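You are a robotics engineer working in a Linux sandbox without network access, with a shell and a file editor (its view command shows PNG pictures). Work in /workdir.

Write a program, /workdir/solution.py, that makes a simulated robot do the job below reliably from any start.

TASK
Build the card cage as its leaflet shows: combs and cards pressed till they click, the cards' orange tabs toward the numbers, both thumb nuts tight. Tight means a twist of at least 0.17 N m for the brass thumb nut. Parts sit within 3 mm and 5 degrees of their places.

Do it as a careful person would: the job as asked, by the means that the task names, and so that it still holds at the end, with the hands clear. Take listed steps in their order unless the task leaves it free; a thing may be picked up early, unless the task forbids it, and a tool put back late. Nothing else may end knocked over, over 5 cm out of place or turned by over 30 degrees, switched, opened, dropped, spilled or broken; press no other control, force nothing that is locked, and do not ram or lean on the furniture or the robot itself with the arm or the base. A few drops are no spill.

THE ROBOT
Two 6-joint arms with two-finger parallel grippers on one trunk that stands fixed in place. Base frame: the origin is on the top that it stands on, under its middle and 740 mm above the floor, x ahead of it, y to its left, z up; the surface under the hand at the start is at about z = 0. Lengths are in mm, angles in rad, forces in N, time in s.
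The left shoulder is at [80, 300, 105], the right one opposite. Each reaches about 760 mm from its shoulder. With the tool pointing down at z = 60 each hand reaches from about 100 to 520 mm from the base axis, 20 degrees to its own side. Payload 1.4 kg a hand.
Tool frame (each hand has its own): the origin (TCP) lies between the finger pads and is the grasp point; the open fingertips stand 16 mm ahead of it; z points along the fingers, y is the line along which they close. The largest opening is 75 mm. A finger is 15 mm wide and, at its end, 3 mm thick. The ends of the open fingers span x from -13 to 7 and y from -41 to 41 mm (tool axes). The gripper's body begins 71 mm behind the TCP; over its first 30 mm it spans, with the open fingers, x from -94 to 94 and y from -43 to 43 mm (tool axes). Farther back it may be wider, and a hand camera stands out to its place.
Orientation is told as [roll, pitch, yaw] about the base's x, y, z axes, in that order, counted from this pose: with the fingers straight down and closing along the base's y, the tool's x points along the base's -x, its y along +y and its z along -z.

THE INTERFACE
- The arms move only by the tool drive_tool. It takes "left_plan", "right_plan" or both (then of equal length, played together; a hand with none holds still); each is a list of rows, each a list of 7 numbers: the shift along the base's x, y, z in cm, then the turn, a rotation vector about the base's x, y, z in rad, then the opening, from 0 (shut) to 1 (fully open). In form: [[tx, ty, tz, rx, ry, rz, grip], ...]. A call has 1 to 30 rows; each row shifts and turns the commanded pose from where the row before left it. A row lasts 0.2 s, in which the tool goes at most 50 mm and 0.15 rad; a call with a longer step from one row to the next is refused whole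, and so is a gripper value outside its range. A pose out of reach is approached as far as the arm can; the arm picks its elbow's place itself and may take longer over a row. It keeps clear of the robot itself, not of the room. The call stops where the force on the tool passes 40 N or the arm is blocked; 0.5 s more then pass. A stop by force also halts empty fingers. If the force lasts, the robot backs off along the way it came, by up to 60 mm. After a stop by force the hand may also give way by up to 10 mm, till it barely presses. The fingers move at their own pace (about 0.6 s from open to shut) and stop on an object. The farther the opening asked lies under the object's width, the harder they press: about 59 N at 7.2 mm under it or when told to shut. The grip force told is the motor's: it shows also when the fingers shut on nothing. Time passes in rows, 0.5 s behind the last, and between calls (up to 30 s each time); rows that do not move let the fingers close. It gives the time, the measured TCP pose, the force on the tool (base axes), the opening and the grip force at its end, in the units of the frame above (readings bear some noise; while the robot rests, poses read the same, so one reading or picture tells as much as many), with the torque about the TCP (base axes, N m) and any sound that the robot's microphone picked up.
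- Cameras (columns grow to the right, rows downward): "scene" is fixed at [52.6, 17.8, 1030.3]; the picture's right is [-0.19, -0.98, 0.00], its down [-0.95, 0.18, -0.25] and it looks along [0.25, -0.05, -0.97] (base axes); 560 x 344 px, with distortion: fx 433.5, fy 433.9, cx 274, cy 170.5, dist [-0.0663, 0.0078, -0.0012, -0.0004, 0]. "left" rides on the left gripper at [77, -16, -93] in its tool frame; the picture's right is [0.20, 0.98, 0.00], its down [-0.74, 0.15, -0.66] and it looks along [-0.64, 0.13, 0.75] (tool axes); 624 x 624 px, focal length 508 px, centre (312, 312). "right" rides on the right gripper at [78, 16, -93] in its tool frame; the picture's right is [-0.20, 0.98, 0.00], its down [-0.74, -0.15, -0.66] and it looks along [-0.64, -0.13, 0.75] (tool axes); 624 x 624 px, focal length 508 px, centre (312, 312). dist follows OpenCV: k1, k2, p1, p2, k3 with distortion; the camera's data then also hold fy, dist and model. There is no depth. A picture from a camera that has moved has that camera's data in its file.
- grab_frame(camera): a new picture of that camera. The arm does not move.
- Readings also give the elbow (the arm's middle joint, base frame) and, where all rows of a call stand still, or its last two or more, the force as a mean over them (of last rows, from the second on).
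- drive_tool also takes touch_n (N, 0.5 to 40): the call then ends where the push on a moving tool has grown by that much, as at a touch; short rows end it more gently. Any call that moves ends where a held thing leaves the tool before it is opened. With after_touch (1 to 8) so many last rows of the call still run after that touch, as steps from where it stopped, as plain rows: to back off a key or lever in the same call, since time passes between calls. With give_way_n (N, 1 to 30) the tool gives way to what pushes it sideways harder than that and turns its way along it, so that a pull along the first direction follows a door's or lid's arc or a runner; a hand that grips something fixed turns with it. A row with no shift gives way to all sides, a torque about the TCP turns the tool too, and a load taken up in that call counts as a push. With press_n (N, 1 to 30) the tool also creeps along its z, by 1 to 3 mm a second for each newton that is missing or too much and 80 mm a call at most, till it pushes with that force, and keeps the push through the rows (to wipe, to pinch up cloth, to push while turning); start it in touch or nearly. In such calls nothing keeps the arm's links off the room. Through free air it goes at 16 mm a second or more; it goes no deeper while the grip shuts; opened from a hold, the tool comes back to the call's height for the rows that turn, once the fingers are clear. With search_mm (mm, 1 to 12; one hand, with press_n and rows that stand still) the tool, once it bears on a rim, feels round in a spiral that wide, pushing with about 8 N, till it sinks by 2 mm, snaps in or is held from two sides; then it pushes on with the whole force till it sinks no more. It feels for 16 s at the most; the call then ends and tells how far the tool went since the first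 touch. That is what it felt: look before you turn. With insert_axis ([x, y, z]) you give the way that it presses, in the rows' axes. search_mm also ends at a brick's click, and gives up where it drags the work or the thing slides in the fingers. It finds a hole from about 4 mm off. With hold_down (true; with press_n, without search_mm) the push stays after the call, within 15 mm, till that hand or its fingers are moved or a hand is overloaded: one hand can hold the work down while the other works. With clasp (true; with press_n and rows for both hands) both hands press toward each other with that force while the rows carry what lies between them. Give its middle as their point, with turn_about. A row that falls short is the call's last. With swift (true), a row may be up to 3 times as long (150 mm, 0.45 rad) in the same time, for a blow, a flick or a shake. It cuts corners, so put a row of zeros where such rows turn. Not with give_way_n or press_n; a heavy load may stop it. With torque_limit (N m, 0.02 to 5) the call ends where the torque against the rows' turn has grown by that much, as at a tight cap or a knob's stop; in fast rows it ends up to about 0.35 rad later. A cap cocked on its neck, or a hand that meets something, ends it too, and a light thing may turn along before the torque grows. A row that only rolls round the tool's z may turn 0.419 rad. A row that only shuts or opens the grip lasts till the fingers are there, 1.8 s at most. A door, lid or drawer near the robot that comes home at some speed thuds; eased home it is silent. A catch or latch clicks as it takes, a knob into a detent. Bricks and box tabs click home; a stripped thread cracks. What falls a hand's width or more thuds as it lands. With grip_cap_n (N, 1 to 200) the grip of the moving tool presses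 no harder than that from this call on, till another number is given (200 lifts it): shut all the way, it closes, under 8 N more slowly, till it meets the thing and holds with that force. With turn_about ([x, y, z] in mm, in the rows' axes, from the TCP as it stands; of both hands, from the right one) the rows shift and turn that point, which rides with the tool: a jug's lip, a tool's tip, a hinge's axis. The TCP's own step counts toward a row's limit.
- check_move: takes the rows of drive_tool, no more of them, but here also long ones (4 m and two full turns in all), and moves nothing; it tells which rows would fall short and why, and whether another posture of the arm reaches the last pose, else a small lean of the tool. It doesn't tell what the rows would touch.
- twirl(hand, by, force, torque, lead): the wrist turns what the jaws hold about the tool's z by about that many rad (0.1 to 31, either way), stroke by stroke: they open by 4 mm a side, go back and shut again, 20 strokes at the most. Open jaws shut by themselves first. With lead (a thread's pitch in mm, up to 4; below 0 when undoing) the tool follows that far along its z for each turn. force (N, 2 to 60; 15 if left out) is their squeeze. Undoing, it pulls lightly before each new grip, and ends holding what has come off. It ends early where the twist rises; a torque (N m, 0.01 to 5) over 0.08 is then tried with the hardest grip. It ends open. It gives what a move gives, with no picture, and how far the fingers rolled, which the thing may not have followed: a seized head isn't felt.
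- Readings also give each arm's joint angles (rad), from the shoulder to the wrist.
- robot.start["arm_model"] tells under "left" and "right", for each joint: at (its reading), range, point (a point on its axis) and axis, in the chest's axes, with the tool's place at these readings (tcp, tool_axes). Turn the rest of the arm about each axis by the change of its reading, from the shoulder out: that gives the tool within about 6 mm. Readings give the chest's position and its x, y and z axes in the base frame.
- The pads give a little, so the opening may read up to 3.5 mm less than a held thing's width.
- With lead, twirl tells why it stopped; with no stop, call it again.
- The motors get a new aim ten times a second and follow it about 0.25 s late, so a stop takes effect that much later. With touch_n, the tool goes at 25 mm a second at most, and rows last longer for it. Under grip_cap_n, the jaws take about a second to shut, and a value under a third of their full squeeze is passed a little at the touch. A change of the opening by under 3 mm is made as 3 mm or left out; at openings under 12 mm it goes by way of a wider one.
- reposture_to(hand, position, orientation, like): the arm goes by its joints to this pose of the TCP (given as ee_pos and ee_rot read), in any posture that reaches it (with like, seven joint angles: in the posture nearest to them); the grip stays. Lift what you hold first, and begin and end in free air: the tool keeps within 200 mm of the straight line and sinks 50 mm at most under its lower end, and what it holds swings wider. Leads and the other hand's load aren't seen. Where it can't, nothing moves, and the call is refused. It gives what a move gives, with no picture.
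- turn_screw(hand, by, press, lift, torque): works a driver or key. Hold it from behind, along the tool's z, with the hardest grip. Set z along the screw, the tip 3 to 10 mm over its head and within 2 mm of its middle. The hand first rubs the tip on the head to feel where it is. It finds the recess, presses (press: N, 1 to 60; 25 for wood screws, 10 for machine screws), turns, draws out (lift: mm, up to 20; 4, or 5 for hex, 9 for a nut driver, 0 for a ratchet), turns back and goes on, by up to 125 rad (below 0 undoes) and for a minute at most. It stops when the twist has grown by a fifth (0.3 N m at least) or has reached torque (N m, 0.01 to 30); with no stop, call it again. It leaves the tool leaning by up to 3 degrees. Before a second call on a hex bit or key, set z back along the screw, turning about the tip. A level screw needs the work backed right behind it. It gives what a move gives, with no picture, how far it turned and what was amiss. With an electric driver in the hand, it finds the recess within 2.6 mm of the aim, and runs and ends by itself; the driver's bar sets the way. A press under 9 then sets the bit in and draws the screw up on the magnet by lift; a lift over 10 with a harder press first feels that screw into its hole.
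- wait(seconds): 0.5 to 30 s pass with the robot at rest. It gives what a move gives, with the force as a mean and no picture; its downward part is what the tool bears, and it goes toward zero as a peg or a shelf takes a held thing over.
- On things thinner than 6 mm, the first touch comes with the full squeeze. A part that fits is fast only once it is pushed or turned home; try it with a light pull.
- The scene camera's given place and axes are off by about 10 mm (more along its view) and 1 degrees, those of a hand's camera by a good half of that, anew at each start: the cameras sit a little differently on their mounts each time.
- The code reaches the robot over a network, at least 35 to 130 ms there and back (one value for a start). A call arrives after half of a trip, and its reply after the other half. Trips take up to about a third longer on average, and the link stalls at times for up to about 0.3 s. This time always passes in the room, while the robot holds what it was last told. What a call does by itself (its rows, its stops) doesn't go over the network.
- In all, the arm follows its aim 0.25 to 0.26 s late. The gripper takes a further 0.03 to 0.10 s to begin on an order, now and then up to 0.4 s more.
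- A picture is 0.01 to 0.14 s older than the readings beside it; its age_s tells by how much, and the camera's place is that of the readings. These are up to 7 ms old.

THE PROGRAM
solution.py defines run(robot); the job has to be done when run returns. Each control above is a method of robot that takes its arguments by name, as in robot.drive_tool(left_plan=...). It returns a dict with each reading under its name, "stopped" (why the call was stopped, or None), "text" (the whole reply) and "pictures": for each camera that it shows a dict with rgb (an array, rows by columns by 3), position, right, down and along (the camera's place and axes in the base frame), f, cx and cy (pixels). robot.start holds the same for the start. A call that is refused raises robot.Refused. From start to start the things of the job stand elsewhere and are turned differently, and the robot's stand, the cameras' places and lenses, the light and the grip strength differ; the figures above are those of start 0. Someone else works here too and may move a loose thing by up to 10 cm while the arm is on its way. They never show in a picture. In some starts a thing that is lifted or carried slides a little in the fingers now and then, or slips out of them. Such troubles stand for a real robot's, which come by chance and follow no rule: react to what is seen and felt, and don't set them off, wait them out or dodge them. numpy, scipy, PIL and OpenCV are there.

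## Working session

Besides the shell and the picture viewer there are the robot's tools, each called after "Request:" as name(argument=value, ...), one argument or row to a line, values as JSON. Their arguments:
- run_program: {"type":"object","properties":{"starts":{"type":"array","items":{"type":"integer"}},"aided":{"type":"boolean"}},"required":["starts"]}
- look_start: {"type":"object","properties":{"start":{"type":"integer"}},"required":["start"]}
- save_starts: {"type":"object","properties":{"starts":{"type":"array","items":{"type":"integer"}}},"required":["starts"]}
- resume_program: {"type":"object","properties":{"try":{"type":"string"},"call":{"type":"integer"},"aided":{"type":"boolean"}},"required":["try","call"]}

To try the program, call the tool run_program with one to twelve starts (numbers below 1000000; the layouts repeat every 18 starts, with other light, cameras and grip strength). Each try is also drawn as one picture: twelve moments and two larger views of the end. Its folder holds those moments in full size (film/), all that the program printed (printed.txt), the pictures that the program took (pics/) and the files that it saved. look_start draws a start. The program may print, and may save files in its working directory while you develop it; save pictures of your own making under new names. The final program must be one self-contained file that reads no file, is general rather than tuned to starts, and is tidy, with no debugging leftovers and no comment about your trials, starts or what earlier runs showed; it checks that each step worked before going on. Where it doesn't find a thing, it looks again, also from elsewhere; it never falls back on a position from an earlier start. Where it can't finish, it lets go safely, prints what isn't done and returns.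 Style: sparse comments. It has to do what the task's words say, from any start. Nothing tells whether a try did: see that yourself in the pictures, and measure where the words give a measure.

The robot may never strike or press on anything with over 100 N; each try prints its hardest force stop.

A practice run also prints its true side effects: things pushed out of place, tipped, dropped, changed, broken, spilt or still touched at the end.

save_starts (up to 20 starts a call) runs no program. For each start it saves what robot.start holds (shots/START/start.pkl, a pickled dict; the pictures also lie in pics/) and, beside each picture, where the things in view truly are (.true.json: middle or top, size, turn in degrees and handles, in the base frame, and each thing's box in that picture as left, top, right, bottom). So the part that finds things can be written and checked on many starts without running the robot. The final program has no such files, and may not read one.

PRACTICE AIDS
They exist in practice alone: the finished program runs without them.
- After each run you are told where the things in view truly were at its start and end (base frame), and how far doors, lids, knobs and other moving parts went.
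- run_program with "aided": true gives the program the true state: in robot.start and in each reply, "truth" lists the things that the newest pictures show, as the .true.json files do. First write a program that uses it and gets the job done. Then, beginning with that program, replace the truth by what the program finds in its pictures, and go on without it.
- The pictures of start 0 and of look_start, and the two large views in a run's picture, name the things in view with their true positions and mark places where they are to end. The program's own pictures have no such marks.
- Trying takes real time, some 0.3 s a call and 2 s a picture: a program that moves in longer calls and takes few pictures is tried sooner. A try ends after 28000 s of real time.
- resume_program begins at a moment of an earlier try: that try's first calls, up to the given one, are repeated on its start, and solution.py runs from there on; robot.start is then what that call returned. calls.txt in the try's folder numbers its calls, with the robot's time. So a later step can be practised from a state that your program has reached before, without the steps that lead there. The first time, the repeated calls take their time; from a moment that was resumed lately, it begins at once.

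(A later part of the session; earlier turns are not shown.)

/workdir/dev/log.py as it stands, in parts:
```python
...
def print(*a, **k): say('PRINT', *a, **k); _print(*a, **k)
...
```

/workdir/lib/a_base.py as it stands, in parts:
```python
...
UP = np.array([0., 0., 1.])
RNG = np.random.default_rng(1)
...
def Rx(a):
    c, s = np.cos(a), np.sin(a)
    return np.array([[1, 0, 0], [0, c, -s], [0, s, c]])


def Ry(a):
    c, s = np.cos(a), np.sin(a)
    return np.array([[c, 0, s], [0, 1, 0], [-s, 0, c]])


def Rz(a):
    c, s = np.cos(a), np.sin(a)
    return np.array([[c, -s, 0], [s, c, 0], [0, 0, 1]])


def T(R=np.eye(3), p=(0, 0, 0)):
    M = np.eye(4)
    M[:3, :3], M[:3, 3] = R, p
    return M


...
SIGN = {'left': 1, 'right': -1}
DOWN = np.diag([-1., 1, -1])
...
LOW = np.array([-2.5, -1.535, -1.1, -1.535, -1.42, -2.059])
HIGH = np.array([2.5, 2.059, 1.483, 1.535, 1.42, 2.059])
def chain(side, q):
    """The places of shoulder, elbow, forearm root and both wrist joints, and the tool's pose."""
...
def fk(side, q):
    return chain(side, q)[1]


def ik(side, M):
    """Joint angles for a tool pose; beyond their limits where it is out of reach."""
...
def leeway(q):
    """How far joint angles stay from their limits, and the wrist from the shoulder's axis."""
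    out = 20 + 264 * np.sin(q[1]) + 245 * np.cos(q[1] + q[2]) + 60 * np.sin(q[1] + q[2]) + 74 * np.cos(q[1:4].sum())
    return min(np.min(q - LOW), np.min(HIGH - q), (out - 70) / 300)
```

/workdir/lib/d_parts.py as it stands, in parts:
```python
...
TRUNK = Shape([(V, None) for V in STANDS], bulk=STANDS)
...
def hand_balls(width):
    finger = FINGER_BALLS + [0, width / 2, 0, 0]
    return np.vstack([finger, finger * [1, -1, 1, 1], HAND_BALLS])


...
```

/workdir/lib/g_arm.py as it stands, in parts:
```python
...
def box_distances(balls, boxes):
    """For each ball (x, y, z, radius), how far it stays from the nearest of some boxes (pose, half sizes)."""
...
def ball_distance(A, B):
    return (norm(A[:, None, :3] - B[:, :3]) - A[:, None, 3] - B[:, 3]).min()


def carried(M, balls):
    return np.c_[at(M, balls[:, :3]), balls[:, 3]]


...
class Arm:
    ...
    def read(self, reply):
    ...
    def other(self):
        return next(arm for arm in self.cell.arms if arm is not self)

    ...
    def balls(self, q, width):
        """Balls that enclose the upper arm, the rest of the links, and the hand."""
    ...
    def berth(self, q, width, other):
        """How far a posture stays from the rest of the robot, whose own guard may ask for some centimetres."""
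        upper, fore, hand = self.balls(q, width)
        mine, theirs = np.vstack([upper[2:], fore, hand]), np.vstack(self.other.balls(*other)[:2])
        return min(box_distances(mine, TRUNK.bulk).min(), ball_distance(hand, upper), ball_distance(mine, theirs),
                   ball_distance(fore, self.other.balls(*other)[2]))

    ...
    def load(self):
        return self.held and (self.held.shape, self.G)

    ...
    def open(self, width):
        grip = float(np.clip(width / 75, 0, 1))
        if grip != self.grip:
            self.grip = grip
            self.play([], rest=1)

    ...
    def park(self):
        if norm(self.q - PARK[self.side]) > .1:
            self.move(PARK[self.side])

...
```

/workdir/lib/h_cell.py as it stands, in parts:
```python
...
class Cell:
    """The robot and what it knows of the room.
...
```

```bash
cd /workdir; cat lib/d_parts.py | sed -n 60,139p; cat dev/log.py; cat dev/pv.py; ls runs | tail -10
```

```text
    corners = np.array([[-50.95, 2.31, -35], [-6.05, -.29, 14.98], [7.11, -.29, 16], [7.11, 2.74, 16],
                        [7.05, 7.5, -10.54], [7.1, 17.66, -35]]) + [0, width / 2, 0]
    outward = np.array([[0, -1, 0], [0, -1, 0], [0, 0, 1], [0, 1, 0], [0, 1, 0]])
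    marks = [[*(a + (b - a) * (k + 1) / (n + 1)) * flip, *unit(b - a) * flip, .64, 0, -.75, *out * flip,
              CODE['black'], CODE['other']] for flip in ([1, 1, 1], [1, -1, 1])
             for a, b, out, n in zip(corners, corners[1:], outward, (40, 5, 2, 12, 24)) for k in range(n)]
    return Shape([(box((-1, 1), (-1, 1), (-1, 1)), None)], marks)


CAGE, COMB, BAR, HOLDER = cage_shape(), comb_shape(), bar_shape(), holder_shape()
CARD = {colour: card_shape(colour) for colour in CARDS}
PILLAR = Shape([(rod(0, 0, 7.45, (0, 68.3)), 'brass')], hole(0, 0, 68.3, 2.5, 'brass'), 2)
PEG = Shape([(rod(0, 0, 12.9, (-4, 0)), 'black'), (rod(0, 0, 2, (0, 13), 4), None)],
            bulk=[box((-12, 12), (-12, 12), (-4, 0)), box((-2, 2), (-2, 2), (0, 13))])
NUT = Shape([(rod(0, 0, 12.55, (3.9, 13), 36), 'brass'), (rod(0, 0, 7.05, (0, 3.9), 18), 'brass')],
            hole(0, 0, 13, 2.6, 'brass') + hole(0, 0, 0, 2.6, 'brass'), 2)
LEAFLET = Shape([(np.vstack([box((-96, 96), (-210, 210), [0]), box([0], (-210, 210), [265])]), 'paper')], step=8)
LEAFLET.bulk = [(T(Ry(s * .348), [-s * 29, 0, 126]), np.array([20, 210, 141.])) for s in (1, -1)]
LEAFLET_FOOT = Shape([(box((-6, 6), (-210, 210), (0, 1)), 'paper')])
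BOARD_TOP = Shape([(box((-52, 52), (-112, 112), (-1, 0)), 'green')])
BOUNDS = [box((-900, 600), (-900, -368.5), (-20, 1500)), box((320, 600), (-900, 1200), (-20, 1500)),
          box((-160, 600), (485, 1200), (-20, 275))]
BENCH = Shape([(V, None) for V in BOUNDS], bulk=BOUNDS)
TRAY = Shape([(box((-45, 45), (-45, 45), (0, 22)), 'red')], step=4)
REST = Shape([(box((-16, 16), (-5, 5), (0, 9)), 'black')], step=2)
FINGER = Shape(finger_solids())
PALM = Shape([(box((-100, 8), (-50, 50), (-100, -60)), None), (box((-84, -4), (-40, 40), (-200, -100)), None)])
CAMERA = Shape([(box((50, 115), (-40, 40), (-135, -70)), None), (box((-4, 60), (-14, 14), (-135, -100)), None)])
LINK = Shape([(box((-45, 45), (-45, 45), (-45, 305)), None)])
STANDS = [box((15, 105), (y - 45, y + 45), (0, 70)) for y in (300, -300)]
STANDS += [box((20, 100), (y - 102, y + 102), (0, 4)) for y in (300, -300)]
STANDS += [box((-90, 42), (-48, 48), (0, 40)), box((-70, 15), (-28, 28), (0, 900))]
TRUNK = Shape([(V, None) for V in STANDS], bulk=STANDS)
MIRROR = np.diag([1., -1, 1, 1])


def hand_covers(tool, width):
    apart = T(p=[0, width / 2, 0])
    return [(FINGER, tool @ apart), (FINGER, tool @ MIRROR @ apart), (PALM, tool)]


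def link_cover(a, b):
    along = unit(b - a)
    across = unit(np.cross(along, UP + [1e-6, 0, 0]))
    return LINK, T(np.array([across, np.cross(along, across), along]).T, a)


def finger_balls():
    balls = []
    for z in (14.5, 11, 7, 3, -2, -8, -15, -23, -33, -45, -59):
        r = np.interp(-z, (-16, 10.5, 35, 60), (1.5, 3.8, 8.9, 15))
        back = np.interp(-z, (-16, 35, 71), (-6, -51, -94))
        balls += [[x, r, z, r] for x in np.linspace(7.1 - r, back + r, int((7 - back) / (1.6 * r + 1.5)) + 1)]
    return np.array(balls)


FINGER_BALLS = finger_balls()
HAND_BALLS = np.array([[x, y, -82, 15] for x in (-80, -56, -32, -8) for y in (-32, -11, 11, 32)]
                      + [[-44, 0, z, 34] for z in (-110, -135, -160)] + [[-78, 0, -108, 20]]
                      + [[x, 0, -122 + x / 4, 13] for x in (-5, 15, 35, 55)]
                      + [[84, y, -101, 29] for y in (14, -14)], float)


def hand_balls(width):
    finger = FINGER_BALLS + [0, width / 2, 0, 0]
    return np.vstack([finger, finger * [1, -1, 1, 1], HAND_BALLS])


class Thing:
    """Something in the room. What has to be looked for has a kind."""

    def __init__(self, name, shape, M=None, kind=None):
        self.name, self.shape, self.M, self.kind = name, shape, M, kind
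        self.home, self.hemmed, self.misses, self.snags, self.tries = None, None, [], [], 0
        self.fresh = self.doubtful = self.started = self.clicked = self.done = False

    @property
    def centre(self):
        return at(self.M, self.shape.middle)



DEBUG = False
import os, pickle, time, traceback, glob, sys
LOG = []
T0 = time.time()
_call, _look = Arm.call, Arm.look
_print, _out = print, open('dev.txt', 'w')
def say(*a, **k): _print(*a, **k, file=_out, flush=True)
def print(*a, **k): say('PRINT', *a, **k); _print(*a, **k)
def call(self, control, **kw):
    r = _call(self, control, **kw)
    c = self.cell
    c.truth = r.get('truth') or getattr(c, 'truth', None)
    c.n = getattr(c, 'n', 0) + 1
    c.t = r['time']
    extra = [l for l in r['text'].split('\n') if l and 'joints allow' not in l and not l.startswith(('left_', 'right_', 'time', 'chest', 'stops so far'))]
    if extra or r['stopped']: say('   [%d] %s %s' % (c.n, self.side, control), [e[:150] for e in extra] or r['stopped'], self.force)
    return r
def look(self):
    got = {}
    robot = self.cell.robot
    class R:
        def __getattr__(s, k): return getattr(robot, k)
        def grab_frame(s, **kw):
            got['r'] = robot.grab_frame(**kw); return got['r']
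    self.cell.robot = R()
    snap_log()
    before = self.reading
    try: v = _look(self)
    finally: self.cell.robot = robot
    if os.environ.get('X') or DEBUG: say('    look gap', self.side, dd(self.reading, before), [k for k in got['r'] if k not in ('pictures', 'truth')][:30] if len(LOG) < 1 else '')
    c = self.cell
    c.n = getattr(c, 'n', 0) + 1
    c.truth = got['r'].get('truth') or getattr(c, 'truth', None)
    if got['r'].get('heard'): say('   heard in look', got['r']['heard'])
    pic = dict(v.picture); pic['rgb'] = None
    LOG.append(dict(side=self.side, pic=pic, view=v, cell=c, n=c.n, q=self.q.copy(), width=self.width, truth=got['r'].get('truth'), held=self.held and self.held.name))
    v.index = len(LOG) - 1
    return v
def name_of(shape):
    for k, s in list(CARD.items()) + list(globals().items()):
        if s is shape and k not in ('shape', 's'): return k
    return 'CAGE'
def snap_log():
    if LOG and 'view' in LOG[-1]:
        e = LOG[-1]; v, c = e.pop('view'), e.pop('cell')
        e.update(C=v.C, white=np.array(v.white), covers=[(name_of(s), M) for s, M in v.covers], things=[(name_of(t.shape), t.M.copy(), t is c.part) for t in c.things], combs=(len(c.cage.shape.bulk) - len(CAGE.bulk)) if c.cage else 0)
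_play = Arm.play
def play(self, *a, **k):
    snap_log(); return _play(self, *a, **k)
Arm.call, Arm.look, Arm.play = call, look, play
def save_log():
    snap_log(); pickle.dump(LOG, open('log.pkl', 'wb')); say('real time %.0f cpu %.0f' % (time.time() - T0, time.process_time()))
np.set_printoptions(precision=2, suppress=True, linewidth=200)
def dd(A, B): return gap(A, B) * [1, 1, 1, 57.3, 57.3, 57.3]
WORD = {'red card': 'power', 'black card': 'processor', 'green card': 'memory', 'blue card': 'video', 'yellow card': 'sound', 'white card': 'port', 'nut': 'brass'}
def tru(cell, *words):
    for t in getattr(cell, 'truth', None) or []:
        if any(WORD.get(w, w) in t['name'] for w in words) and (not cell.part or norm(cell.part.centre - t['centre']) < 150): say('      truth', t['name'], t['centre'], t['yaw'], t['tilt'])
_sight = Cell.sight
def sight(self, view, thing, *a, **k):
    M = thing.M; fit = _sight(self, view, thing, *a, **k)
    if thing is not self.cage or not self.part:
        g = getattr(self, 'goal', None); near = g is not None and thing is self.part and norm(g[:2, 3] - thing.M[:2, 3]) < 25
        say('  pic %d [%d] %s %s' % (view.index, self.n, view.arm.side, thing.name), fit and '%d/%d %s' % (fit.found, fit.count, dd(fit.M, M).round(1)),
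            'cage' if getattr(view, 'anchor', None) is not None else '', 'err %s' % dd(thing.M, g).round(1) if near else '')
    return fit
Cell.sight = sight
_refine = refine
def refine(shape, M, *a, **k):
    share, N = _refine(shape, M, *a, **k); say('    refine', name_of(shape), at(N, shape.middle).round(), 'tilt %.0f share %.2f' % (np.degrees(np.arccos(N[2, 2])), share)); return share, N
_hunt = hunt
def hunt(cell, part, views, low, high, *a, **k):
    t = time.process_time(); q, M0 = _hunt(cell, part, views, low, high, *a, **k); M = T() if M0 is None else M0
    tr = {tuple(x['centre']): x['tilt'] for e in LOG[-len(views):] for x in e['truth'] or [] if WORD.get(part.name, part.name) in x['name'] and not any(norm(o.centre - x['centre']) < 22 for o in cell.things if o.name == part.name)}
    say('  HUNT', part.name, 'views', views[0].index, views[-1].index, 'patch', *low.round(), *high.round(), '-> %.2f' % q, at(M, part.shape.middle).round(), 'tilt %.0f' % np.degrees(np.arccos(M[2, 2])), 'truth', tr, 'cpu %.0f' % (time.process_time() - t))
    return q, M0
_wtd = way_to_drag
def way_to_drag(cell, part):
    t = time.process_time(); w = _wtd(cell, part); say('  DRAG', part.name, part.centre.round(), w and (w[0].side, at(w[1][0], FINGERTIP).round(), w[1][0][:3, 2].round(1), [gap(M, w[1][0])[:2].round().astype(int).tolist() for M in w[1][::-4][::-1]]), 'cpu %.0f' % (time.process_time() - t)); return w
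_push = Arm.push
def push(self, force, point):
    r = _push(self, force, point); g = getattr(self.cell, 'goal', None)
    say('    push', force, 'F', self.force, 'T', self.torque, self.held and g is not None and dd(self.held.M, g).round(1)); return r
Arm.push = push
def desc(h): return '%s %.1f G%s z%s sp%d%s' % (h.arm.side[0], h.cost, h.G[:3, 3].round().astype(int), h.G[:3, 2].round(1), h.spare, ' skew %.2f' % h.askew[2, 1] if h.askew[2, 1] else '')
def traced(name):
    f = globals()[name]
    def g(cell, *a, **k):
        say('>', name, '[%d] t=%.0f real=%.0f' % (getattr(cell, 'n', 0), getattr(cell, 't', 0), time.time() - T0), *[desc(x) if isinstance(x, Hold) else '%s %s' % (x.name, x.M is not None and x.centre.round()) if isinstance(x, Thing) else x.side if isinstance(x, Arm) else '' for x in a])
        if name in ('fit', 'tighten'): cell.goal = a[1]
        try: r = f(cell, *a, **k)
        except Trouble as e: say('<', name, 'TROUBLE', e); raise
        finally:
            if name in ('take', 'insert', 'hand_over', 'enter', 'set_down', 'tighten', 'reach_for') and cell.part:
                say('<', name, 'widths', [x.width for x in cell.arms], cell.part.centre.round(1)); tru(cell, cell.part.name)
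        return r
    globals()[name] = g
for _n in ('fit', 'take', 'hand_over', 'set_down', 'insert', 'enter', 'seek', 'recover', 'tighten', 'reach_for', 'lose', 'drag', 'examine'): traced(_n)
_stroke = stroke
def stroke(arm, nut, holds, hard):
    r = _stroke(arm, nut, holds, hard)
    if hard or r: say('  stroke', hard, r, dd(arm.tool, nut.M @ holds[0].G), [t['yaw'] for t in arm.cell.truth or [] if 'brass' in t['name']])
    return r
def named():
    d = {k: v for k, v in globals().items() if isinstance(v, (Shape, Kind, type))}; d.update({'CARD ' + k: v for k, v in CARD.items()}); return d
def checkpoint(cell, parts, k):
    ids = {id(v): n for n, v in named().items()}; ids[id(cell.robot)] = 'robot'
    class P(pickle.Pickler):
        def persistent_id(s, o): return ids.get(id(o))
    P(open('ck_%s.pkl' % k, 'wb')).dump((cell, parts)); say('CHECKPOINT', k, 'call', cell.n, 'time', cell.t); save_log()
def restore(robot, path):
    d = named(); d['robot'] = robot; run_, name = path.split('/')
    class U(pickle.Unpickler):
        def persistent_load(s, n): return d[n]
    return U(open(glob.glob('/workdir/runs/%s*/ck_%s.pkl' % (run_, name))[0], 'rb')).load()
RESUME = None; Shape.sheen = 0.; Thing.started = False; Thing.tries = 0
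_run, _Cell, _explore, _do_step = run, Cell, explore, do_step
def explore(cell):
    parts = _explore(cell); checkpoint(cell, parts, -1); return parts
def do_step(cell, parts, k):
    if k < sum(p.done for p in parts): return
    _do_step(cell, parts, k); checkpoint(cell, parts, k)
def run(robot):
    global explore
    if RESUME:
        c, parts = restore(robot, RESUME)
        def init(cell, robot):
            cell.__dict__.update(c.__dict__)
            for arm in cell.arms: arm.cell = cell
            for thing in cell.things + parts:
                for k, v in vars(Thing('', NUT)).items(): vars(thing).setdefault(k, v)
        Cell.__init__ = init
        def explore(cell): return parts
    try: _run(robot)
    except Exception: say(traceback.format_exc()); _print(traceback.format_exc()[-600:])
    finally: save_log()
"pv.py RUN cols size idx[:zoom].. : logged pictures with the outline of the part in work (green found / magenta not)"
exec(open('/workdir/dev/sv.py').read())
def scene(e):
    cage=CAGE
    for x in (PIN_X,-PIN_X)[:e.get('combs',0)]: cage=cage.joined(COMB,T(p=[x,0,0]))
    return [(cage if n=='CAGE' else shape_of(n),M,w) for n,M,w in e['things']]
def shot(e,zoom=0,all_=False):
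    v=view_of(e); S=scene(e); sc=3 if zoom else 2
    im=cv2.resize(np.clip(v.rgb[:,:,::-1]*135,0,255).astype(np.uint8),None,fx=sc,fy=sc,interpolation=cv2.INTER_CUBIC); c=None
    for k,(s,M,w) in enumerate(S):
        if w or all_ and len(s.P):
            f=Fit(s,M,spread(.01,1e-4),[v],[(a,b) for j,(a,b,_) in enumerate(S) if j!=k],(3,))
            if w: c=v.project(at(M,s.middle)); print(f.found,f.count,end='; ')
            if id(v) in f.trace:
                V,N,r,ww,P=f.trace[id(v)]
                for u,x in zip(V,ww): cv2.circle(im,tuple(np.rint((u+.5)*sc-.5).astype(int)),2,(0,255,0) if x>.5 else (255,0,255),-1)
    if zoom and c is not None: im=cv2.getRectSubPix(im,(zoom*sc,zoom*sc),tuple(np.clip(c,zoom/2,624-zoom/2)*sc))
    return np.ascontiguousarray(im[::-1,::-1])
if sys.argv[0].endswith('pv.py'):
    L=log(sys.argv[1]); A=[a.rstrip('a').split(':')+[0] for a in sys.argv[4:]]
    tile([shot(L[int(a[0])],int(a[1]),s.endswith('a')) for a,s in zip(A,sys.argv[4:])],int(sys.argv[2]),int(sys.argv[3]),labels=sys.argv[4:])
056_start158
056_start159
057_start155
057_start160
057_start161
057_start165
057_start170
057_start172
057_start173
057_start176
```

```bash
cd /workdir; grep -l "would meet" runs/*/dev.txt runs/*/calls.txt 2>/dev/null | head -50; F='^    refine\|drive_tool \[.head pan, tilt: \[[-0-9., ]*\].\]'; sed -n 1150,1230p runs/057_start172/dev.txt | grep -v "$F" | cut -c1-330
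```

```text
runs/026_start0/dev.txt
runs/026_start1/dev.txt
runs/042_start46/dev.txt
runs/043_start57/dev.txt
runs/043_start60/dev.txt
runs/043_start65/dev.txt
runs/043_start68/dev.txt
runs/057_start170/dev.txt
runs/057_start172/dev.txt
  HUNT nut views 332 333 patch 111.0 -532.0 288.0 -354.0 -> 0.81 [ 148. -354.    8.] tilt 180 truth {(140.0, -350.0, 7.0): 180} cpu 2
  pic 334 [1138] right cage None  
  pic 335 [1140] right cage None  
  pic 336 [1142] right cage None  
  HUNT nut views 332 336 patch 89.0 -412.0 206.0 -295.0 -> 0.89 [ 144. -354.    5.] tilt 179 truth {(140.0, -350.0, 7.0): 180} cpu 4
> take [1142] t=2491 real=3022 nut [ 144. -354.    7.] r 4.2 G[ 4  0 -6] z[-0.1  0.   1. ] sp8 skew -0.01
> reach_for [1142] t=2491 real=3022 nut [ 144. -354.    7.] r 4.2 G[ 4  0 -6] z[-0.1  0.   1. ] sp8 skew -0.01
  pic 337 [1145] right nut 46/53 [ 2.6  1.4 -2.4 -0.1  0.2  0.1]  
   [1146] right drive_tool ["right hand out of reach, approached as far as the arm can: row 3 (row 3: the arm would meet the robot's body; short by 5.0 mm and 0.0 rad)"] [-0.4  0.2  0.2]
< reach_for TROUBLE the arm comes too close to the robot
< reach_for widths [75.0, 33.0] [ 146.4 -352.7    5. ]
      truth brass thumb nut [234.0, -360.0, 7.0] 48.0 0
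      truth brass thumb nut [140.0, -350.0, 7.0] 159.0 180
< take TROUBLE the arm comes too close to the robot
< take widths [75.0, 33.0] [ 146.4 -352.7    5. ]
      truth brass thumb nut [234.0, -360.0, 7.0] 48.0 0
      truth brass thumb nut [140.0, -350.0, 7.0] 159.0 180
< fit TROUBLE the arm comes too close to the robot
> recover [1146] t=2513 real=3034
PRINT trying again: the arm comes too close to the robot
> fit [1150] t=2519 real=3037 nut [ 146. -353.    5.] 
> take [1150] t=2519 real=3038 nut [ 146. -353.    5.] r 4.7 G[ 2  0 -6] z[-0.1  0.   1. ] sp8
> reach_for [1151] t=2521 real=3039 nut [ 146. -353.    5.] r 4.7 G[ 2  0 -6] z[-0.1  0.   1. ] sp8
  pic 338 [1153] right nut 47/53 [ 0.4  0.  -1.4 -0.2  0.2 -0.1]  
   [1154] right drive_tool ["right hand out of reach, approached as far as the arm can: row 1 (row 1: the arm would meet the robot's body; short by 5.0 mm and 0.0 rad)"] [ 1.  -0.5  0.1]
< reach_for TROUBLE the arm comes too close to the robot
< reach_for widths [75.0, 33.0] [ 146.7 -352.7    4.1]
      truth brass thumb nut [234.0, -360.0, 7.0] 48.0 0
      truth brass thumb nut [140.0, -350.0, 7.0] 159.0 180
< take TROUBLE the arm comes too close to the robot
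< take widths [75.0, 33.0] [ 146.7 -352.7    4.1]
      truth brass thumb nut [234.0, -360.0, 7.0] 48.0 0
      truth brass thumb nut [140.0, -350.0, 7.0] 159.0 180
< fit TROUBLE the arm comes too close to the robot
> recover [1154] t=2523 real=3041
PRINT trying again: the arm comes too close to the robot
> fit [1158] t=2529 real=3045 nut [ 147. -353.    4.] 
> take [1158] t=2529 real=3051 nut [ 147. -353.    4.] r 9.9 G[ 0  0 -7] z[-0.1  0.   1. ] sp8 skew -0.01
> reach_for [1159] t=2536 real=3054 nut [ 147. -353.    4.] r 9.9 G[ 0  0 -7] z[-0.1  0.   1. ] sp8 skew -0.01
  pic 339 [1161] right nut 49/54 [ 0.2 -0.  -0.6 -0.1  0.2  0. ]  
   [1162] right drive_tool ["right hand out of reach, approached as far as the arm can: row 1 (row 1: the arm would meet the robot's body; short by 6.0 mm and 0.0 rad)"] [ 1.1  0.1 -0.1]
< reach_for TROUBLE the arm comes too close to the robot
< reach_for widths [75.0, 33.0] [ 146.9 -352.8    3.6]
      truth brass thumb nut [234.0, -360.0, 7.0] 48.0 0
      truth brass thumb nut [140.0, -350.0, 7.0] 159.0 180
< take TROUBLE the arm comes too close to the robot
< take widths [75.0, 33.0] [ 146.9 -352.8    3.6]
      truth brass thumb nut [234.0, -360.0, 7.0] 48.0 0
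      truth brass thumb nut [140.0, -350.0, 7.0] 159.0 180
< fit TROUBLE the arm comes too close to the robot
> recover [1162] t=2539 real=3057
PRINT trying again: the arm comes too close to the robot
> fit [1166] t=2545 real=3060 nut [ 147. -353.    4.] 
> take [1166] t=2545 real=3066 nut [ 147. -353.    4.] r 11.7 G[ 2  0 -7] z[-0.1  0.   1. ] sp8 skew -0.01
> reach_for [1167] t=2551 real=3069 nut [ 147. -353.    4.] r 11.7 G[ 2  0 -7] z[-0.1  0.   1. ] sp8 skew -0.01
  pic 340 [1169] right nut 43/53 [ 0.4 -0.  -0.  -0.2  0.2 -0. ]  
   [1170] right drive_tool ["right hand out of reach, approached as far as the arm can: row 4 (row 4: the arm would meet the robot's body; short by 4.0 mm and 0.0 rad)"] [1.  1.  0.4]
< reach_for TROUBLE the arm comes too close to the robot
< reach_for widths [75.0, 33.0] [ 147.2 -352.8    3.6]
      truth brass thumb nut [234.0, -360.0, 7.0] 48.0 0
      truth brass thumb nut [140.0, -350.0, 7.0] 159.0 180
< take TROUBLE the arm comes too close to the robot
< take widths [75.0, 33.0] [ 147.2 -352.8    3.6]
      truth brass thumb nut [234.0, -360.0, 7.0] 48.0 0
      truth brass thumb nut [140.0, -350.0, 7.0] 159.0 180
< fit TROUBLE the arm comes too close to the robot
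> recover [1170] t=2554 real=3072
PRINT trying again: the arm comes too close to the robot
> fit [1174] t=2560 real=3075 nut [ 147. -353.    4.] 
> drag [1174] t=2560 real=3081 nut [ 147. -353.    4.]
  DRAG nut [ 147. -353.    4.] ('right', array([ 147., -353.,   13.]), array([-0.4, -0.3, -0.9]), [[8, -8], [40, -32], [72, -64], [104, -88]]) cpu 3
```

```bash
cd /workdir; grep -h "would meet" runs/*/dev.txt | cut -c1-220 | head -40; ls runs/057_start170; sed -n 112,122p runs/057_start170/calls.txt | cut -c1-400
```

```text
   [246] left drive_tool ['left hand out of reach, approached as far as the arm can: row 1 (row 1: the arm would meet the other arm; short by 3.0 mm and 0.0 rad)'] [-1.6  1.2 -0.2]
   [247] left drive_tool ['left hand out of reach, approached as far as the arm can: row 1 (row 1: the arm would meet the other arm; short by 7.0 mm and 0.017 rad)'] [-0.1  0.1  0.2]
   [248] left drive_tool ['left hand out of reach, approached as far as the arm can: row 1 (row 1: the arm would meet the other arm; short by 7.0 mm and 0.017 rad)'] [-0.4  0.1 -0.6]
   [249] left drive_tool ['left hand out of reach, approached as far as the arm can: row 1 (row 1: the arm would meet the other arm; short by 7.0 mm and 0.017 rad)'] [-0.9  0.8 -0.2]
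   [252] left drive_tool ['left hand out of reach, approached as far as the arm can: row 1 (row 1: the arm would meet the other arm; short by 4.0 mm and 0.0 rad)'] [-0.4  0.4  1.2]
   [253] left drive_tool ['left hand out of reach, approached as far as the arm can: row 1 (row 1: the arm would meet the other arm; short by 7.0 mm and 0.017 rad)'] [ 0.2  1.6 -0.5]
   [254] left drive_tool ['left hand out of reach, approached as far as the arm can: row 1 (row 1: the arm would meet the other arm; short by 8.0 mm and 0.017 rad)'] [-0.8  0.6 -0.3]
   [255] left drive_tool ['left hand out of reach, approached as far as the arm can: row 1 (row 1: the arm would meet the other arm; short by 8.0 mm and 0.017 rad)'] [0.1 0.1 0.2]
   [258] left drive_tool ['left hand out of reach, approached as far as the arm can: row 1 (row 1: the arm would meet the other arm; short by 3.0 mm and 0.0 rad)'] [-0.7  0.6 -0.1]
   [259] left drive_tool ['left hand out of reach, approached as far as the arm can: row 1 (row 1: the arm would meet the other arm; short by 7.0 mm and 0.017 rad)'] [-0.3  0.4 -0.3]
   [260] left drive_tool ['left hand out of reach, approached as far as the arm can: row 1 (row 1: the arm would meet the other arm; short by 7.0 mm and 0.017 rad)'] [-0.9  0.2 -0.1]
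   [261] left drive_tool ['left hand out of reach, approached as far as the arm can: row 1 (row 1: the arm would meet the other arm; short by 7.0 mm and 0.017 rad)'] [-1.1  0.2 -0.7]
   [264] left drive_tool ['left hand out of reach, approached as far as the arm can: row 1 (row 1: the arm would meet the other arm; short by 4.0 mm and 0.0 rad)'] [-0.9  0.6 -0.4]
   [265] left drive_tool ['left hand out of reach, approached as far as the arm can: row 1 (row 1: the arm would meet the other arm; short by 7.0 mm and 0.017 rad)'] [-0.4  0.4 -0.1]
   [266] left drive_tool ['left hand out of reach, approached as far as the arm can: row 1 (row 1: the arm would meet the other arm; short by 7.0 mm and 0.017 rad)'] [-1.   0.  -0.4]
   [267] left drive_tool ['left hand out of reach, approached as far as the arm can: row 1 (row 1: the arm would meet the other arm; short by 7.0 mm and 0.017 rad)'] [-0.6 -0.3 -1. ]
   [270] left drive_tool ['left hand out of reach, approached as far as the arm can: row 1 (row 1: the arm would meet the other arm; short by 3.0 mm and 0.0 rad)'] [-0.7  0.3  0. ]
   [271] left drive_tool ['left hand out of reach, approached as far as the arm can: row 1 (row 1: the arm would meet the other arm; short by 7.0 mm and 0.017 rad)'] [-0.8 -0.1  0.3]
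   [272] left drive_tool ['left hand out of reach, approached as far as the arm can: row 1 (row 1: the arm would meet the other arm; short by 7.0 mm and 0.017 rad)'] [-0.8  0.4 -1.2]
   [273] left drive_tool ['left hand out of reach, approached as far as the arm can: row 1 (row 1: the arm would meet the other arm; short by 7.0 mm and 0.017 rad)'] [ 0.7  0.4 -0.2]
   [276] left drive_tool ['left hand out of reach, approached as far as the arm can: row 1 (row 1: the arm would meet the other arm; short by 3.0 mm and 0.0 rad)'] [-1.2  0.8  0. ]
   [277] left drive_tool ['left hand out of reach, approached as far as the arm can: row 1 (row 1: the arm would meet the other arm; short by 7.0 mm and 0.017 rad)'] [-0.7  0.7 -1.1]
   [278] left drive_tool ['left hand out of reach, approached as far as the arm can: row 1 (row 1: the arm would meet the other arm; short by 7.0 mm and 0.017 rad)'] [ 0.6  0.5 -0.7]
   [279] left drive_tool ['left hand out of reach, approached as far as the arm can: row 1 (row 1: the arm would meet the other arm; short by 7.0 mm and 0.017 rad)'] [ 0.8 -0.1 -0.8]
   [282] left drive_tool ['left hand out of reach, approached as far as the arm can: row 1 (row 1: the arm would meet the other arm; short by 4.0 mm and 0.0 rad)'] [-0.9  0.8 -1.3]
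   [283] left drive_tool ['left hand out of reach, approached as far as the arm can: row 1 (row 1: the arm would meet the other arm; short by 8.0 mm and 0.017 rad)'] [-0.6  0.3 -0.4]
   [284] left drive_tool ['left hand out of reach, approached as far as the arm can: row 1 (row 1: the arm would meet the other arm; short by 7.0 mm and 0.017 rad)'] [ 0.1  1.1 -0.6]
   [285] left drive_tool ['left hand out of reach, approached as far as the arm can: row 1 (row 1: the arm would meet the other arm; short by 6.0 mm and 0.017 rad)'] [-0.8  0.3  0.1]
   [290] right drive_tool ['right hand out of reach, approached as far as the arm can: row 17 (row 17: the arm would meet the other arm; short by 5.0 mm and 0.035 rad)'] [-1.6 -0.8 -1.1]
   [293] left drive_tool ['left hand out of reach, approached as far as the arm can: row 1 (row 1: the arm would meet the other arm; short by 3.0 mm and 0.0 rad)'] [ 0.4 -0.1  0.6]
   [294] left drive_tool ['left hand out of reach, approached as far as the arm can: row 1 (row 1: the arm would meet the other arm; short by 5.0 mm and 0.0 rad)'] [ 0.8 -0.6 -0.7]
   [295] left drive_tool ['left hand out of reach, approached as far as the arm can: row 1 (row 1: the arm would meet the other arm; short by 5.0 mm and 0.0 rad)'] [ 0.2 -0.2  0.5]
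   [296] left drive_tool ['left hand out of reach, approached as far as the arm can: row 1 (row 1: the arm would meet the other arm; short by 5.0 mm and 0.0 rad)'] [ 1.2 -0.9  0.1]
   [299] left drive_tool ['left hand out of reach, approached as far as the arm can: row 1 (row 1: the arm would meet the other arm; short by 3.0 mm and 0.0 rad)'] [ 0.2 -0.8  0. ]
   [300] left drive_tool ['left hand out of reach, approached as far as the arm can: row 1 (row 1: the arm would meet the other arm; short by 5.0 mm and 0.0 rad)'] [ 0.3 -0.2  0.2]
   [301] left drive_tool ['left hand out of reach, approached as far as the arm can: row 1 (row 1: the arm would meet the other arm; short by 4.0 mm and 0.0 rad)'] [-0.1 -0.7  0.3]
   [302] left drive_tool ['left hand out of reach, approached as far as the arm can: row 1 (row 1: the arm would meet the other arm; short by 5.0 mm and 0.0 rad)'] [-0.3 -0.3  0. ]
   [305] left drive_tool ['left hand out of reach, approached as far as the arm can: row 1 (row 1: the arm would meet the other arm; short by 4.0 mm and 0.0 rad)'] [ 0.4  0.3 -1.2]
   [306] left drive_tool ['left hand out of reach, approached as far as the arm can: row 1 (row 1: the arm would meet the other arm; short by 4.0 mm and 0.0 rad)'] [ 0.4 -0.1 -0.9]
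   [307] left drive_tool ['left hand out of reach, approached as far as the arm can: row 1 (row 1: the arm would meet the other arm; short by 5.0 mm and 0.0 rad)'] [ 0.  -0.9  0.7]
calls.txt
dev.txt
film
film.png
log.pkl
pics
printed.txt
solution.py
112 272.6 s drive_tool
113 276.8 s drive_tool
114 276.9 s grab_frame
115 280.9 s drive_tool
116 287.9 s drive_tool
117 287.9 s grab_frame
118 294.5 s drive_tool
119 297.8 s drive_tool
120 298.7 s drive_tool
```

```bash
cd /workdir; tail -20 runs/057_start170/dev.txt | cut -c1-260; cat dev/raw.py; cat dev/sv.py
```

```text
  pic 33 [79] right cage None  
  pic 34 [82] left cage None  
  pic 35 [85] left cage 77/80 [-1.1 -2.1  0.9 -0.2  0.  -0.1]  
  pic 36 [88] right cage None  
  pic 37 [91] right cage None  
  pic 38 [93] right cage None  
  pic 39 [95] right cage None  
  pic 40 [97] right cage None  
  pic 41 [100] right cage None  
  pic 42 [102] right cage None  
  pic 43 [104] right cage None  
  pic 44 [107] left cage None  
  pic 45 [109] left cage None  
  pic 46 [111] left cage None  
  pic 47 [114] right cage None  
  pic 48 [117] right cage None  
   [119] left drive_tool ["left hand out of reach, approached as far as the arm can: row 9 (row 9: the arm would meet the robot's body; short by 3.0 mm and 0.017 rad)"] [ 0.5 -0.1  0.6]
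PRINT Stopped: the arm comes too close to the robot. Not done: comb, comb, red card, black card, green card, green card, blue card, yellow card, white card, pillar, pillar, bar, nut, nut.
   [120] left drive_tool ["left hand out of reach, approached as far as the arm can: row 1 (row 1: the arm would meet the robot's body; short by 25.0 mm and 0.035 rad)"] [-0.6 -0.1  1. ]
real time 235 cpu 32
"raw.py RUN cols size callno..: the pictures taken at or just before those calls"
import sys,glob,os,cv2,numpy as np
sys.path.insert(0,'/workdir/dev'); from show import tile
F=sorted(glob.glob('/workdir/runs/%s/pics/*.png'%sys.argv[1]),key=lambda p:int(os.path.basename(p).split('_')[0]))
ims=[[p for p in F if int(os.path.basename(p).split('_')[0])<=int(n)][-1] for n in sys.argv[4:]]
tile([np.ascontiguousarray(cv2.imread(p)[::-1,::-1]) for p in ims],int(sys.argv[2]),int(sys.argv[3]),labels=[os.path.basename(p) for p in ims])
"survey data loader"
exec(open('/workdir/dev/dv.py').read())
import json
COL = {'power': 'red', 'processor': 'black', 'memory': 'green', 'video': 'blue', 'sound': 'yellow', 'port': 'white'}
def shape_of(name): return CARD.get(name) or globals().get(name)
def view_of(e, white=None):
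    p=dict(e['pic']); p['rgb']=cv2.imdecode(p['rgb'],1) if p['rgb'] is not None else cv2.imread(e['file'])[:,:,::-1]
    v=View(p,e['C'],e['white'] if white is None else white,[(shape_of(n),M) for n,M in e['covers']]); v.side=e['side']; v.q=e['q']; return v
def log(run):
    f=glob.glob(f'/workdir/runs/{run}*/log.pkl')[0]; L=pickle.load(open(f,'rb')); files=[p for p in sorted(glob.glob(os.path.dirname(f)+'/pics/*.png'),key=lambda p:int(os.path.basename(p).split('_')[0])) if '/000_' not in p]
    files=[p for p in files if 'scene' not in p]
    if not any('/000_' in p for p in glob.glob(os.path.dirname(f)+'/pics/*.png')) or len(files)==len(L)+1: files=files[-len(L):]
    for e,p in zip(L,files): e['file']=p
    return L
SURVEYS=[os.path.basename(os.path.dirname(f)) for f in sorted(glob.glob('/workdir/runs/02[34]*/cal.pkl'))]
def true_things(L):
    d={}
    for e in L:
        for t in e['truth'] or []: d[(t['name'],*np.round(np.array(t['centre'])/4))]=t
    cage=[M for n,M,_ in L[-1]['things'] if n=='CAGE'][0]; out=[Thing('cage',CAGE,cage),Thing('trunk',TRUNK,T())]
    for t in d.values():
        pass
    REL = {'processor card': (0, 189), 'sound card': (0, 234), 'video card': (-130, 199), 'port card': (0, -236), 'power card': (0, -281)}
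    K=[np.array(t['centre'][:2])-REL[t['name']] for t in d.values() if t['name'] in REL][0]; D=cage@inv(T(p=[*K,BOARD]))
    for t in d.values():
        w=t['name'].split(); R=Rz(np.radians(t['yaw']+90)); M=T(R,[*t['centre'][:2],t['foot_top_z'][0]])
        if w[-1]=='card': out+=[Thing(COL[w[0]],CARD[COL[w[0]]],M,'card'),Thing('holder',HOLDER,M)]
        if w[-1]=='pillar': out+=[Thing('pillar',PILLAR,M,'pillar'),Thing('peg',PEG,M)]
        if w[-1]=='comb':
            if t['tilt']>45: R=R@Ry(PI/2); M=T(R,t['centre']-R@COMB.middle)
            out.append(Thing('comb',COMB,M,'comb'))
        if w[-1]=='bar': out.append(Thing('bar',BAR,T(R,t['centre']-R@BAR.middle),'bar'))
        if w[0]=='brass': out.append(Thing('nut',NUT,M,'nut'))
        if w[0]=='leaflet' and abs(t['centre'][1]-cage[1,3])<200: out.append(Thing('leaflet',LEAFLET,M))
        if out[-1].kind or w[-1] in('card','pillar','leaflet'): out[-1].t=t
    for t in out[2:]: t.M=D@t.M
    return out
def survey(run):
    L=log(run); white={s:table_white([view_of(e,np.ones(3)) for e in L if e['side']==s][:3]) for s in SIGN}
    views=[view_of(e,white[e['side']]) for e in L[6:]]
    things=true_things(L)
    if os.path.exists('/workdir/tmp/poses.pkl'):
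        for t,(n,M) in zip(things,pickle.load(open('/workdir/tmp/poses.pkl','rb')).get(run,[])): t.M=M
    return L,views,things
def overlay(v,things=(),scale=1,gain=120):
    im=np.clip(v.rgb[:,:,::-1]*gain,0,255).astype(np.uint8); im=cv2.resize(im,None,fx=scale,fy=scale,interpolation=cv2.INTER_CUBIC)
    for k,(s,M) in enumerate(things):
        if len(s.P):
            i=outline(v,s,M,things[:k]+things[k+1:])[0]
            for u in v.project(at(M,s.P[i])): cv2.circle(im,tuple(np.rint((u+.5)*scale-.5).astype(int)),scale//2,(255,0,255),-1)
    return np.ascontiguousarray(im[::-1,::-1])
```

```bash
cd /workdir; cp -r lib bak_lib_0320; cat mk; cat dev/watchdog.py 2>/dev/null; ls dev; cat > dev/guard.py <<'EOF'

def run(robot):
    import pickle, re
    cell = Cell(robot); out = []
    for arm in cell.arms: arm.park()
    for n in range(700):
        arm = cell.arms[n % 2]
        for _ in range(4000):
            q = RNG.uniform(LOW + .05, HIGH - .05); q[0] = RNG.uniform(-2, 2)
            if leeway(q) < .03: continue
            tool = fk(arm.side, q)
            if tool[2, 2] > .3: continue
            upper, fore, hand = arm.balls(q, 75)
            if (hand[:, 2] - hand[:, 3]).min() < 0 or (fore[:, 2] - fore[:, 3]).min() < 0: continue
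            if -25 < arm.berth(q, 75, (arm.other.q, 75)) < 5: break
        else: continue
        s = np.r_[np.linspace(0, .6, 7)[1:], np.linspace(.6, 1, 25)[1:]]
        qs = arm.q + s[:, None] * (q - arm.q)
        if min(map(leeway, qs)) < 0: continue
        poses = [arm.reading] + [fk(arm.side, p) for p in qs]
        rows = [[*(d[:3] / 10), *d[3:], 1.] for d in map(gap, poses[1:], poses)]
        try: r = robot.check_move(**{arm.side + '_plan': np.array(rows).tolist()})
        except robot.Refused as e: print('refused', e); continue
        out.append((arm.side, qs, r['text'], arm.other.q))
        if n < 4: print(r['text'][:600], [k for k in r])
    pickle.dump(out, open('guard.pkl', 'wb'))
EOF
LIMIT=600 ./mk dev/guard.py
```

```text
#!/bin/bash
# ./mk [dev files]; LIMIT=seconds for the watchdog of dev builds
cd /workdir
if [ $# -gt 0 ]; then (cat lib/*.py "$@"; sed "s/LIMIT/${LIMIT:-2700}/" dev/dog.py) > solution.py; else cat lib/*.py > solution.py; fi
python3 -m py_compile solution.py
arm0.py
ba0.py
c.py
c1.py
c2.py
c3.py
c4.py
col0.py
crops.py
d1.py
d2.py
d3.py
dog.py
drop.py
dv.py
e1.py
e2.py
e3.py
e4.py
ed.py
fallen.py
h1.py
h2.py
h3.py
h4.py
hs
hs.py
kin.py
kin0.py
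lay.py
lg
log.py
m1.py
m10.py
m11.py
m12.py
m2.py
m3.py
m4.py
m5.py
m6.py
m7.py
m8.py
m9.py
mod0.py
nt.py
p.sh
p1.py
p2.py
p3.py
p4.py
p5.py
p6.py
p7.py
plot.py
pv.py
r.py
raw.py
refine.py
rt.py
s1.py
s2.py
s_ho.py
sh.py
show.py
sl.py
sl2.py
st.py
st2.py
sv.py
t1.py
t10.py
t11.py
t12.py
t13.py
t14.py
t15.py
t16.py
t17.py
t18.py
t19.py
t2.py
t20.py
t21.py
t22.py
t3.py
t4.py
t5.py
t6.py
t7.py
t8.py
t9.py
vis.py
x0.py
x1.py
x2.py
x20.py
x21.py
x22.py
x3.py
x4.py
x5.py
x6.py
x7.py
x8.py
zoom.py
```

Request:
run_program(
  starts=[170],
)

```text
start 170: the program ran to its end; ended at 86 s after 702 calls; force stops 0; side effects: none; picture: runs/058_start170/film.png
truly, at the start (base frame, mm): spacer pillar middle [303.0, -420.0, 38.0], turned -90.0 degrees; spacer pillar middle [303.0, -475.0, 38.0], turned -90.0 degrees; locking bar middle [214.0, -250.0, 13.0], turned -90.0 degrees; guide comb middle [121.0, -495.0, 6.0], turned -27.0 degrees; guide comb middle [295.0, -221.0, 18.0], turned -80.0 degrees; power card middle [418.0, -541.0, 37.0], turned -90.0 degrees; processor card middle [418.0, -71.0, 37.0], turned -90.0 degrees; memory card middle [418.0, 19.0, 37.0], turned -90.0 degrees; memory card middle [418.0, -451.0, 37.0], turned -90.0 degrees; video card middle [288.0, -61.0, 37.0], turned -90.0 degrees; sound card middle [418.0, -26.0, 37.0], turned -90.0 degrees; port card middle [418.0, -496.0, 37.0], turned -90.0 degrees; brass thumb nut middle [139.0, -194.0, 7.0], turned -84.0 degrees; brass thumb nut middle [268.0, -375.0, 7.0], turned -102.0 degrees; steel thumb nut middle [374.0, 324.0, 76.0], turned -90.0 degrees; cooling fan middle [374.0, 380.0, 62.0], turned -90.0 degrees
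truly, at the end (base frame, mm): spacer pillar middle [303.0, -420.0, 38.0], turned -90.0 degrees; spacer pillar middle [303.0, -475.0, 38.0], turned -90.0 degrees; locking bar middle [214.0, -250.0, 13.0], turned -90.0 degrees; guide comb middle [121.0, -495.0, 6.0], turned -27.0 degrees; guide comb middle [295.0, -221.0, 18.0], turned -80.0 degrees; power card middle [418.0, -541.0, 37.0], turned -90.0 degrees; processor card middle [418.0, -71.0, 37.0], turned -90.0 degrees; memory card middle [418.0, 19.0, 37.0], turned -90.0 degrees; memory card middle [418.0, -451.0, 37.0], turned -90.0 degrees; video card middle [288.0, -61.0, 37.0], turned -90.0 degrees; sound card middle [418.0, -26.0, 37.0], turned -90.0 degrees; port card middle [418.0, -496.0, 37.0], turned -90.0 degrees; brass thumb nut middle [139.0, -194.0, 7.0], turned -84.0 degrees; brass thumb nut middle [268.0, -375.0, 7.0], turned -102.0 degrees; steel thumb nut middle [374.0, 324.0, 76.0], turned -90.0 degrees; cooling fan middle [374.0, 380.0, 62.0], turned -90.0 degrees
left hand would fall short: row 29, 30 (row 29: the arm would meet the other arm; short by 16.0 mm and 0.052 rad; no clear posture reaches the last pose from here) ['stopped', 'text', 'left hand would fall short', 'pictures']
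every row is in reach ['stopped', 'text', 'every row is in reach', 'pictures']
every row is in reach ['stopped', 'text', 'every row is in reach', 'pictures']
every row is in reach ['stopped', 'text', 'every row is in reach', 'pictures']
```

```bash
cd /workdir; cat > dev/g1.py <<'EOF'
exec(open('/workdir/dev/sv.py').read())
import re, collections
G=pickle.load(open('/workdir/runs/058_start170/guard.pkl','rb'))
print(len(G)); print(collections.Counter(re.sub(r'[0-9.]+','',(re.findall(r'\(row \d+: ([^;]*)',t) or ['ok'])[0]) for _,_,t,_ in G))
def balls(side,q,width=75):
    (shoulder, elbow, root, wrist, swivel), tool = chain(side, q)
    motor = swivel + 50 * Rz(q[0]) @ Ry(q[1:4].sum()) @ UP
    upper = np.c_[np.linspace(shoulder, elbow, 6), np.full(6, 46)]
    fore = np.c_[np.vstack([np.linspace(root, wrist, 5), swivel, motor]), [58, 52, 50, 50, 54, 46, 46]]
    return upper, fore, carried(tool, hand_balls(width))
def dists(side,q,oq):
    u,f,h=balls(side,q); ou,of,oh=balls('left' if side=='right' else 'right',oq)
    mine=np.vstack([u[2:],f,h]); B=TRUNK.bulk
    return np.array([box_distances(mine,B[:2]).min(),box_distances(mine,B[2:4]).min(),box_distances(mine,B[4:5]).min(),box_distances(mine,B[5:]).min(),ball_distance(h,u),ball_distance(mine,np.vstack([ou,of])),ball_distance(f,oh),ball_distance(h,oh)])
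rows=[]
for side,qs,t,oq in G:
    m=re.findall(r'\(row (\d+): ([^;]*)',t)
    k=int(m[0][0])-1 if m else None
    D=np.array([dists(side,q,oq) for q in qs[:(k+1 if m else 30)]])
    rows.append((side,qs,k,m[0][1] if m else 'ok',D))
pickle.dump(rows,open('/workdir/tmp/guard.pkl','wb'))
np.set_printoptions(precision=0,suppress=True,linewidth=200)
for why in set(r[3] for r in rows):
    R=[r for r in rows if r[3]==why]
    print(why,len(R))
    for j,name in enumerate('stand plate foot pole upper otherarm fore-oh hand-oh'.split()):
        v=[r[4][-1][j] if why!='ok' else r[4][:,j].min() for r in R if (r[4][-1] if why!='ok' else r[4].min(0)).argmin()==j]
        if v: print('   ',name,len(v),np.percentile(v,[0,10,25,50,75,90,100]))
EOF
timeout 500 python3 dev/g1.py
```

```text
700
Counter({'ok': 411, "the arm would meet the robot's body": 211, 'the arm would meet the other arm': 78})
the arm would meet the other arm 78
    pole 3 [-14. -11.  -6.   2.   4.   5.   5.]
    otherarm 37 [-20. -16. -13.  -8.  -5.  -1.   9.]
    fore-oh 14 [-25. -23. -19. -10.  -3.   1.   3.]
    hand-oh 24 [-54. -34. -31. -22. -18.  -9.  -2.]
ok 411
    stand 5 [-8. -8. -8. -2. -1.  1.  2.]
    foot 2 [-2. -2. -2. -2. -2. -2. -1.]
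    pole 278 [-55. -25. -20. -12.  -3.   1.   4.]
    upper 91 [-39. -19. -13.  -6.   0.   3.   5.]
    otherarm 20 [-12. -10.  -8.   0.   2.   2.   4.]
    fore-oh 2 [-1. -0.  1.  2.  3.  4.  5.]
    hand-oh 13 [-40. -34. -28. -24. -20. -13.  -5.]
the arm would meet the robot's body 211
    stand 7 [-2. -1.  2.  5. 17. 27. 29.]
    plate 2 [ 8. 10. 12. 17. 22. 25. 26.]
    foot 4 [-18. -16. -12.  -7.  -3.  -2.  -1.]
    pole 83 [-42. -33. -29. -16.  -7.   1.  10.]
    upper 115 [-40. -21. -16.  -7.  -1.   7.  23.]
```

```bash
cd /workdir; cat > dev/g0.py <<'EOF'

def run(robot):
    import pickle, re
    print(robot.start['text'][:1500])
    class C: pass
    for side in SIGN:
        roll, pitch, yaw = robot.start[side + '_ee_rot']
        q = ik(side, T(Rz(yaw) @ Ry(pitch) @ Rx(roll) @ DOWN, robot.start[side + '_ee_pos'])); print(side, q.round(3).tolist())
EOF
LIMIT=600 ./mk dev/g0.py
```

```text
(no output)
```

Request:
resume_program(
  try="057_start170",
  call=119,
)

```text
start 170: the program ran to its end; ended at 298 s after 0 calls; force stops 0; side effects: none; picture: runs/059_start170/film.png
truly, at the start (base frame, mm): spacer pillar middle [303.0, -420.0, 38.0], turned -90.0 degrees; spacer pillar middle [303.0, -475.0, 38.0], turned -90.0 degrees; locking bar middle [214.0, -250.0, 13.0], turned -90.0 degrees; guide comb middle [121.0, -495.0, 6.0], turned -27.0 degrees; guide comb middle [295.0, -221.0, 18.0], turned -80.0 degrees; power card middle [418.0, -541.0, 37.0], turned -90.0 degrees; processor card middle [418.0, -71.0, 37.0], turned -90.0 degrees; memory card middle [418.0, 19.0, 37.0], turned -90.0 degrees; memory card middle [418.0, -451.0, 37.0], turned -90.0 degrees; video card middle [288.0, -61.0, 37.0], turned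 -90.0 degrees; sound card middle [418.0, -26.0, 37.0], turned -90.0 degrees; port card middle [418.0, -496.0, 37.0], turned -90.0 degrees; brass thumb nut middle [139.0, -194.0, 7.0], turned -84.0 degrees; brass thumb nut middle [268.0, -375.0, 7.0], turned -102.0 degrees; steel thumb nut middle [374.0, 324.0, 76.0], turned -90.0 degrees; cooling fan middle [374.0, 380.0, 62.0], turned -90.0 degrees
truly, at the end (base frame, mm): spacer pillar middle [303.0, -420.0, 38.0], turned -90.0 degrees; spacer pillar middle [303.0, -475.0, 38.0], turned -90.0 degrees; locking bar middle [214.0, -250.0, 13.0], turned -90.0 degrees; guide comb middle [121.0, -495.0, 6.0], turned -27.0 degrees; guide comb middle [295.0, -221.0, 18.0], turned -80.0 degrees; power card middle [418.0, -541.0, 37.0], turned -90.0 degrees; processor card middle [418.0, -71.0, 37.0], turned -90.0 degrees; memory card middle [418.0, 19.0, 37.0], turned -90.0 degrees; memory card middle [418.0, -451.0, 37.0], turned -90.0 degrees; video card middle [288.0, -61.0, 37.0], turned -90.0 degrees; sound card middle [418.0, -26.0, 37.0], turned -90.0 degrees; port card middle [418.0, -496.0, 37.0], turned -90.0 degrees; brass thumb nut middle [139.0, -194.0, 7.0], turned -84.0 degrees; brass thumb nut middle [268.0, -375.0, 7.0], turned -102.0 degrees; steel thumb nut middle [374.0, 324.0, 76.0], turned -90.0 degrees; cooling fan middle [374.0, 380.0, 62.0], turned -90.0 degrees
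time: 297.8
left_ee_pos: [187.0, 281.9, 121.4]
left_ee_rot: [0.244, -0.288, -0.487]
left_contact_force: [0.0, 0.4, 1.2]
left_wrist_torque: [0.01, 0.02, 0.01]
left_grip_width: 75.0
left_gripper_force: 0.0
left_joint angles: [0.457, -0.703, 0.0, 2.302, 1.248, 1.806, -0.03]
left_elbow: [-75.1, 367.2, 306.1]
left hand out of reach, approached as far as the arm can: row 9 (row 9: the arm would meet the robot's body; short by 3.0 mm and 0.017 rad)
right_ee_pos: [276.0, -320.8, 182.7]
right_ee_rot: [-0.005, -0.429, -0.085]
right_contact_force: [1.1, 0.1, 0.9]
right_wrist_torque: [-0.01, -0.04, 0.01]
right_grip_width: 75.0
right_gripper_force: 0.1
right_joint angles: [-0.094, -0.408, 0.0, 1.93, 1.19, 1.571, -0.009]
right_elbow: [-25.2, -291.9, 347.0]
left joints allow a turn about the tool's z of: [1.571, -2.094]
chest position: [0.2, -0.1, 104.9]
chest axes: [[1.0, 0.0, 0.0], [0.0, 1.0, 0.0], [0.0, 0.0, 1.0]]
left [-0.459, -0.704, 0.732, 1.249, 0.236, 0.027]
right [-0.093, -0.408, 0.358, 1.192, -0.002, -0.008]
```

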